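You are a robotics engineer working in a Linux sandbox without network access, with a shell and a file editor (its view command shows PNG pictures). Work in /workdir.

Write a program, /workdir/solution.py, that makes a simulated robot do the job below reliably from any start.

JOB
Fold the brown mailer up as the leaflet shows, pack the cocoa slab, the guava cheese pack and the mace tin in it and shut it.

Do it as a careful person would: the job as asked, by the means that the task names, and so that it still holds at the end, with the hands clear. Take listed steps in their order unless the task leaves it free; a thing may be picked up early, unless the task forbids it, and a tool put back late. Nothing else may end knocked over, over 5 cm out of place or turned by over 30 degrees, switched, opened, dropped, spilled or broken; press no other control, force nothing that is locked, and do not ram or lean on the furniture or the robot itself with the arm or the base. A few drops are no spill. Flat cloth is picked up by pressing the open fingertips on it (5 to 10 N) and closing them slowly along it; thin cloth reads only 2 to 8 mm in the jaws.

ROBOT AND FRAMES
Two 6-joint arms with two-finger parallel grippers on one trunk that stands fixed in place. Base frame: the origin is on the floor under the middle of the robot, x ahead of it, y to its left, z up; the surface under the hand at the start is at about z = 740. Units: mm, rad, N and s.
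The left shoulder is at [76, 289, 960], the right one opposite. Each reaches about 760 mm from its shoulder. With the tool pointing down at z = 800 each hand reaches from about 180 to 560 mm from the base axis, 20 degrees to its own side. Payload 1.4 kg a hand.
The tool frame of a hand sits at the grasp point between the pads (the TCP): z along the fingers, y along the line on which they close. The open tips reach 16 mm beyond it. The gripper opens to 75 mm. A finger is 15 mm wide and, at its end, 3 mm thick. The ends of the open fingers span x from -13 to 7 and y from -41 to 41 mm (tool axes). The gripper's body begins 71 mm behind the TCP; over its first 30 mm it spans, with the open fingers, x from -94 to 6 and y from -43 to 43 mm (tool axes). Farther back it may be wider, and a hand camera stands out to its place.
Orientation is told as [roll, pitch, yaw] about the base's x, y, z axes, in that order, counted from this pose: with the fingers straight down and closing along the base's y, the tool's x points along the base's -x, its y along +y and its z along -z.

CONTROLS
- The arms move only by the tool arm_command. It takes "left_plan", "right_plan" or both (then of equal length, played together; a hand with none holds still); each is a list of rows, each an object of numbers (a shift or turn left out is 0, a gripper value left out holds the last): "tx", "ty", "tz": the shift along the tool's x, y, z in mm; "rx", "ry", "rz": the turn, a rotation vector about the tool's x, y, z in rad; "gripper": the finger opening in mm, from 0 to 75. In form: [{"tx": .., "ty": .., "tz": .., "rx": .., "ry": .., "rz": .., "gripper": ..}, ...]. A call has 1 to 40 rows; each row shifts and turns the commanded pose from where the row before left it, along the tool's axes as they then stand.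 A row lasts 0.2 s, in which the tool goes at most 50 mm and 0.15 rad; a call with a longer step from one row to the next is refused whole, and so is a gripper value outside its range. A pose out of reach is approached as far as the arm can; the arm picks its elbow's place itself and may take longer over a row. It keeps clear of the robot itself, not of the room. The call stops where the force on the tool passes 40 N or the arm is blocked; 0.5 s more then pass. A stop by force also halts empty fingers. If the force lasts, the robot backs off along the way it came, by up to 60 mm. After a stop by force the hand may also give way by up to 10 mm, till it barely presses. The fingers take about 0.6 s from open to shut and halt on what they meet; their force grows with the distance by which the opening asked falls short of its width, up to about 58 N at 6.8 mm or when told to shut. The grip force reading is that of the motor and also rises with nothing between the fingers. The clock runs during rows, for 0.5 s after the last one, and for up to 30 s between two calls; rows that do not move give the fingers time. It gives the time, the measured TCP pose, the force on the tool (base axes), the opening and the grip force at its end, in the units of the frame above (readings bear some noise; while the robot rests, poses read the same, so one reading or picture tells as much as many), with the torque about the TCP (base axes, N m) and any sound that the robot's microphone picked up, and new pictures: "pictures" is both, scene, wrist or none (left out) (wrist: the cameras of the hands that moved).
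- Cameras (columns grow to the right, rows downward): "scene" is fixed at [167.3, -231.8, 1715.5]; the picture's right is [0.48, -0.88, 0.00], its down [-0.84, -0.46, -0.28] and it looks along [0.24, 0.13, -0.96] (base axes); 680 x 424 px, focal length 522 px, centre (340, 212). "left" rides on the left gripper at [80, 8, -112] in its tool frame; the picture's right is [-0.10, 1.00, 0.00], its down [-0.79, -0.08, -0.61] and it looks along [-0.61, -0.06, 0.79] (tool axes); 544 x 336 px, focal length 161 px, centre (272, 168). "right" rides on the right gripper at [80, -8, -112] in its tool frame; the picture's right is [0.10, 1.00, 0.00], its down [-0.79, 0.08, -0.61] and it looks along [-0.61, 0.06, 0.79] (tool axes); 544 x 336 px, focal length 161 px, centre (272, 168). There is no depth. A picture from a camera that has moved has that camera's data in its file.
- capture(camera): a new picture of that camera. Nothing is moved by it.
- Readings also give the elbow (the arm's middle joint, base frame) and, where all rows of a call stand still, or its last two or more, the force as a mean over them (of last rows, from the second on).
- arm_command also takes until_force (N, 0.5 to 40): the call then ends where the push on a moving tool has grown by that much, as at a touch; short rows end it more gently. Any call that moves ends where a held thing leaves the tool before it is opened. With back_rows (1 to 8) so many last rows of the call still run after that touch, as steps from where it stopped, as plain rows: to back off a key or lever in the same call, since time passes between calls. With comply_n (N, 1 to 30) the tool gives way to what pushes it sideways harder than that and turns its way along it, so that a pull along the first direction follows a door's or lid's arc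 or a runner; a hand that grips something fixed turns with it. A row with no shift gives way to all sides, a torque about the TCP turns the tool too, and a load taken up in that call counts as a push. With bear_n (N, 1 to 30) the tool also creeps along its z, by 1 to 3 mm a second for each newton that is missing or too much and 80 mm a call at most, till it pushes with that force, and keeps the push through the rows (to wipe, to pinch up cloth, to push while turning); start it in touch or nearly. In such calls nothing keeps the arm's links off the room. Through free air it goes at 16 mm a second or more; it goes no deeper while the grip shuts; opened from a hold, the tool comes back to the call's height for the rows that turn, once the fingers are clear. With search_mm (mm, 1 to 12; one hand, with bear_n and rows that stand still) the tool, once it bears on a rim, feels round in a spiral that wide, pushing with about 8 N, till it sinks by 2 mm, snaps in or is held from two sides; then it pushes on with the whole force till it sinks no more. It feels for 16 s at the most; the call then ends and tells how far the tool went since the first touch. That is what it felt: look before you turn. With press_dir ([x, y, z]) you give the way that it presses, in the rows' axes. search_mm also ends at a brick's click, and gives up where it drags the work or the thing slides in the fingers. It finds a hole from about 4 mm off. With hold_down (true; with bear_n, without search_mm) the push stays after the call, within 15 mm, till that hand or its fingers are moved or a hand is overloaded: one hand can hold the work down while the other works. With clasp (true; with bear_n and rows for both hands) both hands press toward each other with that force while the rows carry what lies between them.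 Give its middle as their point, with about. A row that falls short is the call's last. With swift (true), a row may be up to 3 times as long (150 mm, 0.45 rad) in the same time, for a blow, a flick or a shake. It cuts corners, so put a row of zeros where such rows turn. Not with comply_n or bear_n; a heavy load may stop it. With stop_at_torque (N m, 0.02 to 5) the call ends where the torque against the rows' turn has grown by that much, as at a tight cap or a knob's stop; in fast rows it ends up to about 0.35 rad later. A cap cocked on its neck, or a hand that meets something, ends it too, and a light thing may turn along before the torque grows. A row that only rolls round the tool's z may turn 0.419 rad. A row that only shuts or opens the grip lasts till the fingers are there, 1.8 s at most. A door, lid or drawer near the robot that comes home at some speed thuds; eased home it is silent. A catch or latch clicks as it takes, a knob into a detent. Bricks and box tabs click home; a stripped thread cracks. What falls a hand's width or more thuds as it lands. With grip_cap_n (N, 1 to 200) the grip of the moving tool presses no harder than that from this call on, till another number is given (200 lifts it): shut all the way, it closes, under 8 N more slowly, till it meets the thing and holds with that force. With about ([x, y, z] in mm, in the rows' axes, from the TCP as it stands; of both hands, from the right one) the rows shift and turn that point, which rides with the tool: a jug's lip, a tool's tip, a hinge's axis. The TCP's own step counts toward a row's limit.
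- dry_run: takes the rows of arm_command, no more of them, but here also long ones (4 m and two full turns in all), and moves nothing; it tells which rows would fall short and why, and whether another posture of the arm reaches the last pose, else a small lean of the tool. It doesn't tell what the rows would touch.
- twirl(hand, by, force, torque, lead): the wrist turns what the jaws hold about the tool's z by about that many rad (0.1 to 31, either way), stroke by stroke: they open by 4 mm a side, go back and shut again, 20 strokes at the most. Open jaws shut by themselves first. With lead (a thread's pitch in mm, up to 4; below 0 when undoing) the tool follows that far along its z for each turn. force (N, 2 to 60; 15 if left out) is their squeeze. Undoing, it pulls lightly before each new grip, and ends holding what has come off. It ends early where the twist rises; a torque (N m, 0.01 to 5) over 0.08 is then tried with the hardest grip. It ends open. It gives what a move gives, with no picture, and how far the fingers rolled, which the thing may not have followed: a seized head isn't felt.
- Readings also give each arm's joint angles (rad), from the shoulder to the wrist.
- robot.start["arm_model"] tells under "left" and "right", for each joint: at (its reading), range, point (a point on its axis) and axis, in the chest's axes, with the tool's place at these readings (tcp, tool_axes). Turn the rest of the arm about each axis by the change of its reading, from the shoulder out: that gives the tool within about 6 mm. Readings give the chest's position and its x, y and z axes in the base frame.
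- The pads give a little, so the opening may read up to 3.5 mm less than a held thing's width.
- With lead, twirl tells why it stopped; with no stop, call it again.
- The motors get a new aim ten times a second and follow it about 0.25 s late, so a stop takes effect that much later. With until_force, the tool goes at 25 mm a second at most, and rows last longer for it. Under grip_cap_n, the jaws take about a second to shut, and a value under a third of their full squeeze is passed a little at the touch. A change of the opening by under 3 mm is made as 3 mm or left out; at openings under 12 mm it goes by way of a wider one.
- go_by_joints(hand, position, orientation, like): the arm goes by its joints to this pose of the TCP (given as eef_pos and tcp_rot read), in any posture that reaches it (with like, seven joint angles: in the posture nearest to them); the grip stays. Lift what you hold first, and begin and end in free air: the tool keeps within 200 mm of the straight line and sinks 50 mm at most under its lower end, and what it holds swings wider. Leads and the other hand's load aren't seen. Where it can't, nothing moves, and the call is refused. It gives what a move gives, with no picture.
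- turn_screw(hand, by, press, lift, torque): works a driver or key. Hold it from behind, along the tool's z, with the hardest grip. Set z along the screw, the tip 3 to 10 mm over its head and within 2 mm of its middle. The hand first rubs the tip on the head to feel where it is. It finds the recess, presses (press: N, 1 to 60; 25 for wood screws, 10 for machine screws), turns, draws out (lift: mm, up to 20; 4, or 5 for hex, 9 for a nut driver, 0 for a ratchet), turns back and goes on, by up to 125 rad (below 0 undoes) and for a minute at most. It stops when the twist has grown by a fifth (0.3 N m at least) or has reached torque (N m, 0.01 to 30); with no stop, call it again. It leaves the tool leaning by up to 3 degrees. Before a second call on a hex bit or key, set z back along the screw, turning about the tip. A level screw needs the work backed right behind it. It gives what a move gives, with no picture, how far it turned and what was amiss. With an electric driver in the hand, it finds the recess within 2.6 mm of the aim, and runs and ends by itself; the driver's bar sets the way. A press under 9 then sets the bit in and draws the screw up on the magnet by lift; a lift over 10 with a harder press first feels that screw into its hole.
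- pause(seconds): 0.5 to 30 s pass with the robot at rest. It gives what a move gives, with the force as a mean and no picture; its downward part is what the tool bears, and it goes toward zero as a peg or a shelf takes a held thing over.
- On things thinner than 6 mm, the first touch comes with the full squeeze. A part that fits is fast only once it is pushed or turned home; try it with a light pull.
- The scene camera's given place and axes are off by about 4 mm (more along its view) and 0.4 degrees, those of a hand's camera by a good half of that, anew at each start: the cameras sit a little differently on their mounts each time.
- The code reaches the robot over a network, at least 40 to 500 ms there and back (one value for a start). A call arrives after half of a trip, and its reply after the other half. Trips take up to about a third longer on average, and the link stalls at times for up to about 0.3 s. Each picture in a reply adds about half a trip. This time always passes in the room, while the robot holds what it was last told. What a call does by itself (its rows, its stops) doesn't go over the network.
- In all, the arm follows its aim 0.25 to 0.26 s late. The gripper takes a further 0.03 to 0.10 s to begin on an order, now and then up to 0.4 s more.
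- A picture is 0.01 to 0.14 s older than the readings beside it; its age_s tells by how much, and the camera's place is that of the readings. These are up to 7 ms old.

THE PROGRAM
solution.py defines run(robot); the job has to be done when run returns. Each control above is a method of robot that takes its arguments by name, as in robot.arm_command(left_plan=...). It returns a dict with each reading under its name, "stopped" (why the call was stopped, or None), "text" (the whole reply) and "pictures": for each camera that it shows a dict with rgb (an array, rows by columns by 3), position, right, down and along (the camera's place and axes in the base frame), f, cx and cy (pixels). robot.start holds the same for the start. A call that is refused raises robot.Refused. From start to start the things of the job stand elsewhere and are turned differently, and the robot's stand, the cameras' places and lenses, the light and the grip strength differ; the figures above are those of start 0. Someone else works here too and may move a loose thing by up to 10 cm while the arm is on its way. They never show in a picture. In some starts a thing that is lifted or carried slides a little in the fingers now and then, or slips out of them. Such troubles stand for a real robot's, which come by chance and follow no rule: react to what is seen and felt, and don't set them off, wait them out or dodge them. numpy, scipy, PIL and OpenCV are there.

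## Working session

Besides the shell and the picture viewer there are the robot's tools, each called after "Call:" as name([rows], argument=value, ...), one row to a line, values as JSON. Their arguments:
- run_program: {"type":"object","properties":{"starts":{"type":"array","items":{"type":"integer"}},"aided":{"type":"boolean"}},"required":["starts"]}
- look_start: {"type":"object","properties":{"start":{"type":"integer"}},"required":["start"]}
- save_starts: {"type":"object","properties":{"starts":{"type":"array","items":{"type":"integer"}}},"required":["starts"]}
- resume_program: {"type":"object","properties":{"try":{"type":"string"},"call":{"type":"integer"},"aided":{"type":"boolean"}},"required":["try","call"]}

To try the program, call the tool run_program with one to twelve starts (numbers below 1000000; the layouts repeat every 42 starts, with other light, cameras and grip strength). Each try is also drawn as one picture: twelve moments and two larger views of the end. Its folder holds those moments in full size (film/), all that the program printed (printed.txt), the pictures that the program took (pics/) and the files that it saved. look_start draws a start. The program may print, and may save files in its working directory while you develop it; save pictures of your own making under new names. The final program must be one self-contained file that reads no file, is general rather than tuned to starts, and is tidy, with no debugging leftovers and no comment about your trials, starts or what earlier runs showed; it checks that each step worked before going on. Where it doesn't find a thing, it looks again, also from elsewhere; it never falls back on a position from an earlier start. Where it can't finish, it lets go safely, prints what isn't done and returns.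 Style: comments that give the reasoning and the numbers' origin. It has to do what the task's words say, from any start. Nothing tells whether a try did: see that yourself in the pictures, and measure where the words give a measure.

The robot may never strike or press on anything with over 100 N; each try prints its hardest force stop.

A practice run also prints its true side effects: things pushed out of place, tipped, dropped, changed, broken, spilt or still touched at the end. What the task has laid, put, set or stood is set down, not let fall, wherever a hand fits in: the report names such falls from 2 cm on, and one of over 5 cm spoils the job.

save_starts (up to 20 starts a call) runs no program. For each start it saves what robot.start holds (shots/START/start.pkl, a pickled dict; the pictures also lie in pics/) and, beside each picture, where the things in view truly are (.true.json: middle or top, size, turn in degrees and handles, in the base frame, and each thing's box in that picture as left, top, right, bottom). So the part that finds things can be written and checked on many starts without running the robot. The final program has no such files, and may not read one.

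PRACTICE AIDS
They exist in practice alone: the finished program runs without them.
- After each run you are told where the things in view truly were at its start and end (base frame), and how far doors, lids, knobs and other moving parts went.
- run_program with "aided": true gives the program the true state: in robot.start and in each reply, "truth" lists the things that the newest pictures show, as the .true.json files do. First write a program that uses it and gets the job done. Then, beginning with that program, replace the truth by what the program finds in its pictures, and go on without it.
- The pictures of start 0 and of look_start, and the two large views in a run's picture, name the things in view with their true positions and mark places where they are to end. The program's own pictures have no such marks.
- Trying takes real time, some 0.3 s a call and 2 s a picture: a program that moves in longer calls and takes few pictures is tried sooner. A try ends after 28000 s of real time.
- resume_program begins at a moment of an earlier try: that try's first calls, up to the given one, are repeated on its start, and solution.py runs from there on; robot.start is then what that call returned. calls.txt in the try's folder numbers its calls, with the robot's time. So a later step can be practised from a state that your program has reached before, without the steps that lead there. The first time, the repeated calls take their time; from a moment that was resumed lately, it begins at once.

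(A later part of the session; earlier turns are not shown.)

```bash
cd /workdir && wc -l *.py && cat ex.py
```

```text
# NOTES (survive compaction)
Leaflet: 1 blank; 2 front+back wall up; 3 ears in; 4 outer walls up; 5 inner walls rolled over (tabs in slots); 6 wings+tuck flap folded; 7 shut (flap inside front wall).
Mailer frame (u,v), truth yaw = angle of u; v toward lid. base u+-83.3, v+-51.5, t~3, table z=740. Same size in all 42 layouts; any yaw; centre x 238..496, y -290..107.
 front wall hinge v=-51.5 (65 high, u+-79.8, thumb notch); back wall v=51.5..116.5; ears hinge u=+-79.8; outer wall hinge +-83.3, top 148.3, inner 155..~218; lid 116.5..216; wings hinge +-72; tuck flap hinge 216.
 items 16 thick: cocoa 85x45 (dark red), guava 70x42 (pink) on left; mace 62x44 (yellow) on right.
Scene cam blocked by plant: fully in layout 12; partly 6,8,16,25. Glare in 11,39,21,33,41. shots/N has start pics for N=0..41. tmp/mont.py OUT COLS SCALE files = montage
   54 arm.py
  110 ex.py
   84 fold.py
   46 geo.py
   90 lib.py
   43 opt.py
    4 solution.py
  121 vis.py
  552 total
from arm import *
np.set_printoptions(precision=1,suppress=True,linewidth=200)
def unit(v): v=np.asarray(v,float); return v/np.linalg.norm(v)
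def ori(z,x):
    z=unit(z); x=unit(np.asarray(x,float)-z*(z@np.asarray(x,float))); return np.c_[x,np.cross(z,x),z]
HAND=np.array([(x,y,z) for x in(-94,6) for y in(-43,43) for z in(-101,-71)]+[(0,-43,16),(0,43,16),(97,-15,-112),(97,15,-112)],float)
class W:
    """tool point `off` at p (mailer frame), tool axes R, pushing with F"""
    def __init__(s,p,R,off=(0,0,16),F=(0,0,0),g=None): s.p,s.R,s.off,s.F,s.g=A(*p),R,A(*off),A(*F),g
    def but(s,**k):
        d=dict(p=s.p,R=s.R,off=s.off,F=s.F,g=s.g); dp=k.pop('d',None); d.update(k)
        if dp is not None: d['p']=A(*d['p'])+dp
        return W(**d)
class Ex:
    def __init__(s,robot,cal=None):
        st=robot.start; s.rb=robot
        cmd=None; ever={}; st0=st
        if st.get('time_s',0)>0:
            import glob
            st0=load('/workdir/runs/020_start34')[0]
            for d in sorted(glob.glob('/workdir/runs/*_start34'))[::-1]:
                if not os.path.exists(d+'/log.pkl'): continue
                ever={}
                for r in load(d):
                    ever.update({t['name'].replace('brown mailer ',''):t for t in r.get('truth',[])})
                    if r['tag']!='start' and abs(r.get('time_s',-1)-st['time_s'])<.3 and all(np.abs(A(*r.get(h+'_eef_pos',(0,0,0)))-st[h+'_eef_pos']).max()<1 for h in('left','right')):
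                        cmd=r['cmd']; break
                if cmd: break
            assert cmd
        s.b=Bot(robot,cmd); s.b.ever={**ever,**getattr(s.b,'ever',{})}; s.arm={h:Arm(h,st0) for h in('left','right')}
        X=pickle.load(open(f'/workdir/tmp/calib{cal}.pkl','rb'))
        for h in X: s.arm[h].x=X[h]; s.arm[h].trim=A(0,0,-3)
        s.at={}
        for h,a in s.arm.items(): rd=a.read(st); a.q=rd[2]; s.at[h]=(*a.true(rd),np.zeros(3),A(0,0,16))
        s.relocate()
    def save(s): pickle.dump(dict(cmd=s.b.cmd,arm=s.arm,at=s.at,B=s.B,c=s.c,ever=s.b.ever),open(f'state{s.b.n}.pkl','wb'))
    def relocate(s):
        x,y,a=true_pose(s.b.ever); s.B=Rz(a); s.c=A(x,y,TABLE)
    def go(s,left=None,right=None,v=100,w=.7,**kw):
        Ws={h:(x if isinstance(x,list) else [x]) for h,x in(('left',left),('right',right)) if x is not None}
        out={h:[] for h in Ws}
        for k in range(max(map(len,Ws.values()))):
            seg={}; n=1
            for h in Ws:
                t=Ws[h][min(k,len(Ws[h])-1)]; p0,Ra,F0,_=s.at[h]; p0=p0+Ra@t.off
                p1,Rb,F1=s.c+s.B@t.p,s.B@t.R,s.B@t.F; r=lg(Ra.T@Rb); seg[h]=(p0,p1,Ra,r,F0,F1,t)
                n=max(n,np.ceil(np.linalg.norm(p1-p0)/(v*.2)),np.ceil(np.linalg.norm(r)/(w*.19)),np.ceil(np.linalg.norm(F1-F0)/3))
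                s.at[h]=(p1-Rb@t.off,Rb,F1,t.off)
            for h,(p0,p1,Ra,r,F0,F1,t) in seg.items():
                a=s.arm[h]
                for f in np.arange(1,n+1)/n:
                    R=Ra@rv(r*f); c,q,e,m=a.solve(p0+(p1-p0)*f-R@t.off,R,F0+(F1-F0)*f,t.off); a.q=q
                    if e>2 or m<-.02: raise RuntimeError(f'UNREACH {h} {t.p} {e:.1f} {q.round(2)} {m:.2f}')
                    HP=HAND@c[1].T+c[0]
                    if ((HP[:,0]<178)&(HP[:,2]<880)).any(): print('BODY',h,t.p,HP[:,0].min().round())
                    out[h].append((*c,t.g))
        r=s.b.move(**out,v=245,w=.74,**kw)
        for h in Ws:
            if r['stopped'] or any(k.startswith(h+' hand') for k in r): a=s.arm[h]; rd=a.read(r); a.q=rd[2]; s.at[h]=(*a.true(rd),np.zeros(3),s.at[h][3])
        return r
    def tip(s,h,off=None):
        a=s.arm[h]; p,R=a.true(a.read(s.b.r)); return s.B.T@(p+R@(s.at[h][3] if off is None else A(*off))-s.c)
    def force(s,h):
        a=s.arm[h]; rd=a.read(s.b.r); qc,_=a.K.ik(*s.b.cmd[h],rd[2]); q,_=a.K.ik(rd[0],rd[1],rd[2]); J=a.K.jac(q); J=J[:3]+np.cross(J[3:].T,rd[1]@s.at[h][3]).T
        w=1/A(.4,.6,.5,.12,.12,.1); return s.B.T@np.linalg.lstsq(J.T/1000*w[:,None],(qc-q)*KP*w,rcond=None)[0]
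    def st(s,tag,*hs):
        an=true_angles(s.b.truth); m=s.b.ever['brown mailer']
        print(tag,' '.join(f'{k}={v:.0f}' for k,v in an.items() if abs(v)>=.5),'|',[int(v) for v in m['centre']],int(m['yaw']),m['tilt'] or '',*[f"{h[0]}{s.tip(h)}F{s.force(h)}" for h in hs],*[v for k,v in s.b.r.items() if 'sound' in k or 'heard' in k])

UP=A(0,0,1)
def pad(out,t,cam,g):
    """tool axes and pad point of the outer finger; the tip points inward by t degrees"""
    R=ori(-A(*out)*np.sin(t*D)-UP*np.cos(t*D),cam); return R,(0,g/2*np.sign(R[:,1]@A(*out)),16)
def arc(out,a): return A(*out)*np.cos(a*D)+UP*np.sin(a*D), -A(*out)*np.sin(a*D)+UP*np.cos(a*D)

def drag(e,x,y,yaw,F=2.5):
    L=W((-110,0,3),ori((.3,0,-1),(-1,-.5,0)),g=0); R=W((110,0,3),ori((-.3,0,-1),(1,-.5,0)),g=0)
    e.go(L.but(d=(0,0,50)),R.but(d=(0,0,50)),v=200)
    e.go([L.but(d=(0,0,6)),L.but(F=(0,0,-F))],[R.but(d=(0,0,6)),R.but(F=(0,0,-F))],v=60)
    e.B=Rz(yaw*D); e.c=A(x,y,TABLE)
    dl=np.zeros(3); dr=np.zeros(3)
    for k in range(3):
        e.go(L.but(F=(0,0,-F),d=dl),R.but(F=(0,0,-F),d=dr),v=50,w=.3)
        dl+=(L.p-e.tip('left'))*A(1,1,0); dr+=(R.p-e.tip('right'))*A(1,1,0)
    e.go([L,L.but(d=(0,0,70))],[R,R.but(d=(0,0,70))],pictures='both'); e.st('dragged'); e.relocate()

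class Rocker:
    def __init__(s,e,h,out,cam,lean=0): s.e,s.h,s.out,s.cam,s.lean=e,h,A(*out),cam,lean
    def w(s,t,gap,F=0,g=None,dz=0):
        R,o=pad(s.out,t,s.cam,gap); return W(s.P+UP*dz,R@Ry(-s.lean*D),A(*o)*A(1,-1,1)+A(6*(s.lean>0),0,0),(0,0,-F),g)
    def go(s,x,**k): return s.e.go(**{s.h:x},**k)
    def show(s,t): b=s.e.b; s.e.st(t,s.h); print('   ',b.r[s.h+'_force'],b.r[s.h+'_finger_gap'],b.r[s.h+'_gripper_force'])
    def land(s,P,F=18,t=3,high=30,g=75):
        s.P=A(*P); s.go([s.w(t,g,0,g,high)],v=200,grip_cap_n=200); s.go([s.w(t,g,0,g,10)]); align(s.e,s.h); s.go([s.w(t,g,0,g,6),s.w(t,g,1),s.w(t,g,1),s.w(t,g,F)],v=60)

def hold(e,h,w,F,high=60):
    e.go(**{h:w.but(d=(0,0,high))},v=200); e.go(**{h:[w.but(d=(0,0,6)),w.but(F=(0,0,-1)),w.but(F=(0,0,-1)),w.but(F=(0,0,-F))]},v=60)

def see(e,h,tag=''):
    """true tool pose in the mailer frame from the flat outline"""
    pic=e.b.cap(h); a=e.arm[h]; c,info=fit_cam(pic['rgb'],a.cam(a.read(e.b.r)),e.B,e.c,rads=(8,6,4,3,2),ang=true_angles(e.b.ever)); p,R=a.tool_of(c)
    p,R=e.B.T@(p-e.c),e.B.T@R; g=e.b.r[h+'_finger_gap']; an=true_angles(e.b.truth)
    pm,Rm=a.true(a.read(e.b.r))
    print(tag,p+R@A(0,g/2,16),p+R@A(0,-g/2,16),'g',g,e.b.r[h+'_gripper_force'],'err',p-e.B.T@(pm-e.c),lg(R@(e.B.T@Rm).T)/D,len(info['r']),{k:v for k,v in an.items() if abs(v)>.4})
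    return p,R

def align(e,h):
    """shift the hand's model so that it agrees with what its camera sees of the blank"""
    pic=e.b.cap(h); a=e.arm[h]; rd=a.read(e.b.r); c,info=fit_cam(pic['rgb'],a.cam(rd),e.B,e.c,rads=(8,6,4,3,2),ang=true_angles(e.b.ever)); p,R=a.tool_of(c); pm,Rm=a.true(rd)
    d=(p+R@A(0,0,16))-(pm+Rm@A(0,0,16)); a.trim=a.trim+d*A(1,1,0); print('    align',d,lg(R@Rm.T)/D,len(info['r']))
```

```bash
cd /workdir && cat fold.py && cat solution.py && cat vis.py
```

```text
from ex import *
HN={1:'right',-1:'left'}
def ang(e,n): return true_angles(e.b.ever).get(n,0)
def gap(e,h): return e.b.r[h+'_finger_gap']
def park(e,*ss,**k):
    e.go(**{HN[s]:W((200*s,-10,140),ori((-.3*s,0,-1),(s,-.5,0)),g=None) for s in ss},v=200,**k)
def rock(e,h,P,out,cam,tilt,g0=75,F=15,cap=12,gmin=54,high=25,t0=2.5,lean=0):
    k=Rocker(e,h,out,cam,lean); k.land(P,high=high,F=F,g=g0,t=t0)
    k.go([k.w(t0,g0-2,F,0)]*4,grip_cap_n=cap); o=[gap(e,h)]; t=t0
    for t1 in(-10,-22,tilt):
        if gap(e,h)<gmin: break
        t=t1; k.go([k.w(t,gap(e,h),F)],w=.5); o.append(gap(e,h))
    e.st(f'rock {o}')
    if gap(e,h)>=gmin: e.b.keep(e.rb.pause(seconds=2),'')
    g=gap(e,h); k.go([k.w(t*.5,g,F),k.w(t*.45,g,3,75),k.w(t*.45,g,0,75),k.w(t*.4,g,0,dz=10),k.w(t*.2,75,0,dz=high+15)],w=.6,pictures='wrist'); e.relocate()
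    e.st('  rest')
def inner(e):
    for s in(1,-1):
        park(e,-s)
        for i in range(4):
            rock(e,HN[s],(150*s,-25,2.8),(s,0,0),(0,-1,0),-48)
            if ang(e,'inner'+'RL'[s<0])>10: break
HOLD=W((-138,0,2.8),ori((.7,0,-1),(0,-1,0)),g=0)
def front(e):
    park(e,1); e.go(left=[HOLD.but(d=(0,0,60))]*4,grip_cap_n=200,v=200); hold(e,'left',HOLD,22)
    for i in range(6):
        th=ang(e,'front'); d=np.clip(69-66*np.cos(th*D),3,32)
        rock(e,'right',(35,-51.5+d,2.8),(0,-1,0),(1,0,0),-32,gmin=54 if th<9 else 25,F=15,high=25 if th<9 else 15)
        if ang(e,'front')>45: break
def wait(e,t): e.b.keep(e.rb.pause(seconds=t),'')
def front_push(e,top=152):
    out=A(0,-1,0); H=A(24,-51.5,1.4)
    def at(a,r=None,F=0,g=75):
        d,n=arc(out,a); R,o=pad(out,np.interp(a,[0,45],[16,22]),(1,0,0),75)
        return W(H+d*(r or np.interp(a,[4,22,45,90,150],[62,57,52,52,54])),R@Ry(-22*D),A(*o)+A(6,0,0),n*F,g)
    e.go(right=[at(3,76).but(d=(0,0,40))],v=150,grip_cap_n=200); e.go(right=[at(3,76),at(4)],v=50)
    def sweep(a0,a1,F0=0,F1=0):
        n=int(abs(a1-a0)/10)+2; e.go(right=[at(a,F=F) for a,F in zip(np.linspace(a0,a1,n),np.linspace(F0,F1,n))],v=60,pictures='wrist')
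    sweep(4,45,0,3); e.st('45','right'); sweep(45,100,3,4.5); e.st('100','right'); sweep(100,135,4.5,6); e.st('135','right','left'); sweep(135,top,6,14); e.st('top','right','left')
    wait(e,25); e.st('held'); sweep(top,80,3,0); e.go(right=at(75).but(d=(0,-5,50)),pictures='wrist'); e.st('front done'); e.relocate()
def wing_rock(e):
    for i in range(3):
        rock(e,'right',(75,175,2.8),(1,0,0),(0,-1,0),-38,g0=70,F=15,cap=12,gmin=46,high=60 if i==0 else 25,lean=28)
        if ang(e,'wingR')>10: break
def back_rock(e):
    for i in range(4):
        rock(e,'right',(94,54,2.8),(0,1,0),(1,0,0),-35,g0=64,F=14,cap=10,high=70 if i==0 else 25)
        if ang(e,'back')>5: break

HF=W((-25,28,2.8),ori((.7,0,-1),(0,-1,0)),g=0)
HB=W((-25,-20,2.8),ori((.3,0,-1),(-1,0,0)),(6,0,16),g=0)
def unhold(e,h,w,high=60):
    p,R,F,off=e.at[h]; e.go(**{h:[w,w.but(d=(0,0,high))]},v=120)
def side(el,s=1,yaw=0): return ori((-s*np.cos(el*D),np.sin(yaw*D),-np.sin(el*D)),(0,-1,0))
def back_at(th,F=0):
    d,n=arc((0,1,0),th); r=np.interp(th,[30,50,95,120],[112,84,80,57]); u=np.interp(th,[30,45,90,120],[80,62,60,45])
    return W(A(u,51.5,1.4)+d*r-n*np.interp(th,[30,90,150],[4,1.5,3]),side(np.interp(th,[30,80,115],[17,17,45])),(6,0,16),n*F,0)
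def sweep(e,h,at,a0,a1,F0=0,F1=0,**k):
    n=int(abs(a1-a0)/10)+2; e.go(**{h:[at(a,F) for a,F in zip(np.linspace(a0,a1,n),np.linspace(F0,F1,n))]},v=60,**k)
FAR=W((-137,0,2.8),ori((.7,0,-1),(0,-1,0)),g=0)
def back_fold(e,top=150):
    w=W((145,165,3.5),side(35),(6,0,16),g=0)
    e.go(right=[w.but(p=(170,90,110)),w.but(d=(0,0,30))],v=150,grip_cap_n=200); align(e,'right'); e.go(right=[w,w.but(p=(95,165,3.5))],v=50,pictures='wrist'); e.st('under','right')
    sweep(e,'right',back_at,30,50,.5,1.5,pictures='wrist'); e.st('50','right'); sweep(e,'right',back_at,50,95,1.5,2.6,pictures='wrist'); e.st('95','right','left')
    wait(e,12); sweep(e,'right',back_at,95,48,2,0); unhold(e,'left',HB,80); e.b.cap('left'); e.st('rest'); e.relocate(); hold(e,'left',FAR,32,80)
    sweep(e,'right',back_at,50,100,0,2.6,pictures='wrist'); e.st('100','right'); sweep(e,'right',back_at,100,135,2.6,5,pictures='wrist'); e.st('135','right');  sweep(e,'right',back_at,135,top,5,13,pictures='both'); e.st('top','right','left')
    wait(e,20); e.st('held'); sweep(e,'right',back_at,top,85,4,0); e.go(right=[back_at(80),back_at(80).but(d=(100,0,20))],pictures='both'); e.st('back done'); e.relocate()
def mirror(w,s):
    if s>0: return w
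    M=np.diag([-1.,1,1]); Y=np.diag([1.,-1,1]); return W(M@w.p,M@w.R@Y,Y@w.off,M@w.F,w.g)
def inward(el,yaw=0): return ori((-np.cos(el*D),np.sin(yaw*D),-np.sin(el*D)),(1,0,0))
def ear_at(t,ph,F=0,a=37,z=28):
    """t=-1 front, +1 back"""
    d=A(np.cos(ph*D),-t*np.sin(ph*D),0); n=A(-np.sin(ph*D),-t*np.cos(ph*D),0); p=A(79.8,53*t,z)+d*a-n*3
    return W(p,side(30),(6,0,16),n*F,0) if t>0 else W(p,inward(45,10),(0,0,16),n*F,0)
def both_at(u,g,F=0): return W((u,0,26),inward(45),(0,0,16),(-F,0,0),g)
def ears(e,s):
    h=HN[s]; G=lambda x,**k: e.go(**{h:[mirror(w,s) for w in x]},**k)
    w=ear_at(1,-40); G([w.but(d=(50,0,15))],v=150); align(e,h); G([w],v=80); sweep(e,h,lambda a,F:mirror(ear_at(1,a,F),s),-30,92,0,2,pictures='wrist'); e.st('bear',h); wait(e,2)
    w=ear_at(-1,-50); G([ear_at(1,92).but(d=(60,0,30)),w.but(d=(45,0,45))],v=120); align(e,h); G([w],v=80); sweep(e,h,lambda a,F:mirror(ear_at(-1,a,F),s),-40,92,0,2,pictures='wrist'); e.st('fear',h); wait(e,2)
    G([ear_at(-1,92).but(d=(55,0,15)),both_at(135,52).but(d=(0,0,10))],pictures='wrist'); e.st('pre')
    G([both_at(120,52),both_at(100,42,1),both_at(80,32,3),both_at(62,38,4)],v=40,pictures='wrist'); e.st('in',h)
    G([both_at(54,46,3),both_at(49,54,3),both_at(46,60,2),both_at(44,66,2)],v=20,pictures='wrist'); e.st('top',h); wait(e,15)
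    G([both_at(50,50),both_at(62,38),both_at(100,38),both_at(130,38).but(d=(0,0,30))],v=50,pictures='both'); e.st('ears done')
import sys; sys.path.insert(0,'/workdir')
from fold import *
def run(robot):
    e=Ex(robot,34); ears(e,1)
import numpy as np, cv2
from lib import *
TH=2.8; TABLE=740.
def mir(p): return [(-u,v) for u,v in p][::-1]
def sym(p): return p+mir(p)
EAR=[(79.8,55),(127.7,55.5),(127.7,99.5),(100,114),(79.8,114.5)]
# name: parent, hinge point, axis, polygon (counter-clockwise)
PAN={'base':(None,(0,0),(1,0),sym([(83.3,-51.5),(83.3,51.5)])),
 'front':('base',(0,-51.5),(-1,0),sym([(0.01,-106.5),(7.5,-109.5),(11,-117.5),(79.8,-117.5),(79.8,-51.5)])),
 'back':('base',(0,51.5),(1,0),sym([(79.8,51.5),(79.8,116.5)])),
 'lid':('back',(0,116.5),(1,0),sym([(72,116.5),(72,216)])),
 'flap':('lid',(0,216),(1,0),sym([(68.5,216),(68.5,256),(63.5,268),(53,274.7)]))}
for s,n in((1,'R'),(-1,'L')):
    f=(lambda p:p) if s>0 else mir
    PAN['fear'+n]=('front',(79.8*s,0),(0,-s),f([(u,-v) for u,v in EAR][::-1]))
    PAN['bear'+n]=('back',(79.8*s,0),(0,-s),f(EAR))
    PAN['outer'+n]=('base',(83.3*s,0),(0,-s),f([(83.3,-53),(148.3,-53),(148.3,53),(83.3,53)]))
    PAN['top'+n]=('outer'+n,(148.3*s,0),(0,-s),f([(148.3,-49),(155,-49),(155,49),(148.3,49)]))
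    PAN['inner'+n]=('top'+n,(155*s,0),(0,-s),f([(155,-49),(219,-45),(219,45),(155,49)]))
    PAN['wing'+n]=('lid',(72*s,0),(0,-s),f([(72,118),(90,124),(105,134),(118,147),(128,160),(128,190.3),(72,207.5)]))
NAMES=list(PAN)
TRUTH={'front':'front wall','back':'back wall','lid':'lid','flap':'tuck flap'}
for n,w in(('R','right'),('L','left')):
    TRUTH.update({'fear'+n:w+' front ear','bear'+n:w+' back ear','outer'+n:w+' outer wall','top'+n:w+' wall top','inner'+n:w+' inner wall','wing'+n:w+' lid wing'})
def frames(ang):
    """flat (u,v,w) -> mailer frame (z=0 table); w=0 is the card's middle"""
    T={}
    for n,(par,h,ax,_) in PAN.items():
        if par is None: T[n]=(np.eye(3),A(0,0,TH/2)); continue
        Q=rv(A(*ax,0)*ang.get(n,0)*D); h=A(*h,0); R,t=T[par]
        T[n]=(R@Q,t+R@(h-Q@h))
    return T
def inside(p):
    return any(cv2.pointPolygonTest(np.array(v[3],'f4'),(float(p[0]),float(p[1])),False)>=0 for v in PAN.values())
def outline(step=5):
    P=[];N=[];I=[]
    for k,(n,v) in enumerate(PAN.items()):
        poly=np.array(v[3],float)
        for a,b in zip(poly,np.roll(poly,-1,0)):
            L=np.linalg.norm(b-a)
            if L<9: continue
            d=(b-a)/L; nn=A(d[1],-d[0]); m=int(L//step)
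            for t in np.linspace(3,L-3,m):
                p=a+d*t
                if not any(inside(p+nn*e) for e in(1,4,7)): P.append(p);N.append(nn);I.append(k)
    return np.c_[P,np.zeros(len(P))],np.c_[N,np.zeros(len(P))],np.array(I)
OP,ON,OI=outline()
class Cam:
    def __init__(s,p,R,f,cx,cy): s.p,s.R,s.f,s.c=p,R,f,A(cx-.5,cy-.5)
    @staticmethod
    def of(pic):
        U,_,V=np.linalg.svd(np.array([pic['right'],pic['down'],pic['along']]).T)
        return Cam(np.array(pic['position']),U@V,pic['f'],pic['cx'],pic['cy'])
    def moved(s,p,R): return Cam(p,R,s.f,*(s.c+.5))
    def px(s,P):
        W=(P-s.p)@s.R; return W[...,:2]/np.maximum(W[...,2:],1e-3)*s.f+s.c
    def ray(s,x):
        x=np.asarray(x,float); return np.concatenate([(x-s.c)/s.f,np.ones(x.shape[:-1]+(1,))],-1)@s.R.T
    def onz(s,x,z):
        d=s.ray(x); return s.p+d*((z-s.p[2])/d[...,2:])
def feat(rgb):
    L=np.log(rgb.astype('f4')+10)
    return cv2.GaussianBlur(.5*(L[...,1]+L[...,2]),(0,0),.6)+2*cv2.GaussianBlur(L[...,1]-L[...,0],(0,0),.8)
def samp(F,x): return cv2.remap(F,x[...,0].astype('f4'),x[...,1].astype('f4'),cv2.INTER_LINEAR,borderMode=cv2.BORDER_CONSTANT,borderValue=float('nan'))
def darkmask(rgb):
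    g=rgb.max(-1); d=(g<.42*np.percentile(g,70)).astype('u1')
    d=cv2.morphologyEx(d,cv2.MORPH_OPEN,np.ones((4,4)))
    return cv2.dilate(d,np.ones((5,5)))>0
def find_edges(F,cam,Rb,tb,rad,ang={}):
    T=frames(ang); Rs=np.array([Rb@T[n][0] for n in NAMES])[OI]; ts=np.array([Rb@T[n][1]+tb for n in NAMES])[OI]
    P=np.einsum('nij,nj->ni',Rs,OP)+ts; N=np.einsum('nij,nj->ni',Rs,ON); Z=Rs[:,:,2]
    sees=((cam.p-P)*N).sum(1)>0
    P=P+(np.where(sees,-TH/2,TH/2)*np.sign(((cam.p-P)*Z).sum(1)))[:,None]*Z
    x=cam.px(P); Tn=np.cross(Z,N); t=cam.px(P+Tn)-x; t/=np.linalg.norm(t,axis=1)[:,None]+1e-9
    n=np.c_[t[:,1],-t[:,0]]; n*=np.sign(((cam.px(P+N)-x)*n).sum(1))[:,None]
    w=3; o=np.arange(-rad-w,rad+w+.1,.5)
    V=np.mean([samp(F,x[:,None]+o[None,:,None]*n[:,None]+k*t[:,None]) for k in(-1,0,1)],0)
    k=np.r_[-np.ones(2*w),0,np.ones(2*w)]*np.exp(-np.abs(np.arange(-2*w,2*w+1))/4); k/=k[k>0].sum()
    G=np.lib.stride_tricks.sliding_window_view(V,len(k),1)@k; oo=o[2*w:-2*w]
    G=np.nan_to_num(G,nan=-1); j=np.argmax(np.minimum(G,1.)*np.exp(-.25*(oo/rad)**2)+.01*G,1); i=np.arange(len(j))
    ok=(j>0)&(j<len(oo)-1); j=np.clip(j,1,len(oo)-2); a,b,c=G[i,j-1],G[i,j],G[i,j+1]
    ok&=(b>.1)&(a>0)&(c>0)&((P-cam.p)@cam.R[:,2]>30)
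    d=oo[j]+.5*np.clip(.5*(a-c)/np.minimum(a-2*b+c,-1e-6),-1,1)
    return (P-tb)@Rb,x+d[:,None]*n,n,ok
def fit_cam(rgb,cam,Rb,tb,rads=(20,14,10,6,4,3,2),ang={}):
    F=feat(rgb); F[darkmask(rgb)]=np.nan; z=np.zeros(6); c0=cam
    mk=lambda z: c0.moved(c0.p+z[:3],rv(z[3:]*.01)@c0.R); pri=1/A(15,15,15,8,8,8)
    for rad in rads:
        P,x,n,ok=find_edges(F,mk(z),Rb,tb,rad,ang); P,x,n=P[ok],x[ok],n[ok]; Pw=P@Rb.T+tb
        res=lambda z:((mk(z).px(Pw)-x)*n).sum(1)
        for it in range(6):
            r=res(z); J=np.stack([(res(z+e*.01)-r)/.01 for e in np.eye(6)],1); s=max(.6,rad*.5*.75**it)
            w=1/(1+(r/s)**2)**2/s**2
            H=J.T@(J*w[:,None])+np.diag(pri**2); z=z-np.linalg.solve(H,J.T@(w*r)+pri**2*z)
    r=res(z); g=abs(r)<1.5
    return mk(z),dict(P=P[g],x=x[g],n=n[g],r=r[g],H=H,z=z)
def draw(rgb,cam,Rb,tb,ang={},sc=2,col=(0,255,255)):
    im=cv2.resize(rgb,None,fx=sc,fy=sc,interpolation=cv2.INTER_CUBIC); T=frames(ang)
    for n,v in PAN.items():
        p=np.array(v[3],float); p=np.concatenate([np.linspace(a,b,6) for a,b in zip(p,np.roll(p,-1,0))])
        P=(np.c_[p,np.full(len(p),TH/2)]@T[n][0].T+T[n][1])@Rb.T+tb
        ok=(P-cam.p)@cam.R[:,2]>15; x=((cam.px(P)+.5)*sc-.5)*8
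        for k in range(len(p)-1):
            if ok[k] and ok[k+1]: cv2.line(im,tuple(x[k].astype(int)),tuple(x[k+1].astype(int)),col,1,cv2.LINE_AA,3)
    return im
def true_pose(truth):
    """planar pose of the mailer from the rounded truth entries"""
    T={t['name'].replace('brown mailer ',''):t for t in truth} if isinstance(truth,list) else truth
    m=T['brown mailer']; return m['centre'][0],m['centre'][1],m['yaw']*D
def true_angles(T): return {k:T[v]['now'] for k,v in TRUTH.items() if v in T}

def apex(rgb,x,r=11):
    x0,y0=np.round(x).astype(int)-r; g=rgb[y0:y0+2*r+1,x0:x0+2*r+1].astype('f4').mean(-1)
    g=cv2.resize(g,None,fx=4,fy=4,interpolation=cv2.INTER_CUBIC); bg=np.median(g[:20]); fg=np.percentile(g[-20:],10)
    if fg>.55*bg: return None
    n,lab=cv2.connectedComponents((g<(bg+fg)/2).astype('u1')); k=np.bincount(lab[-1],minlength=2)[1:].argmax()+1
    ys,xs=np.nonzero(lab==k)
    if len(ys)<50 or ys.min()<4: return None
    top=ys<ys.min()+8
    if np.ptp(xs[top])>32: return None
    return (A(xs[top].mean(),ys.min())+.5)/4-.5+[x0,y0]
```

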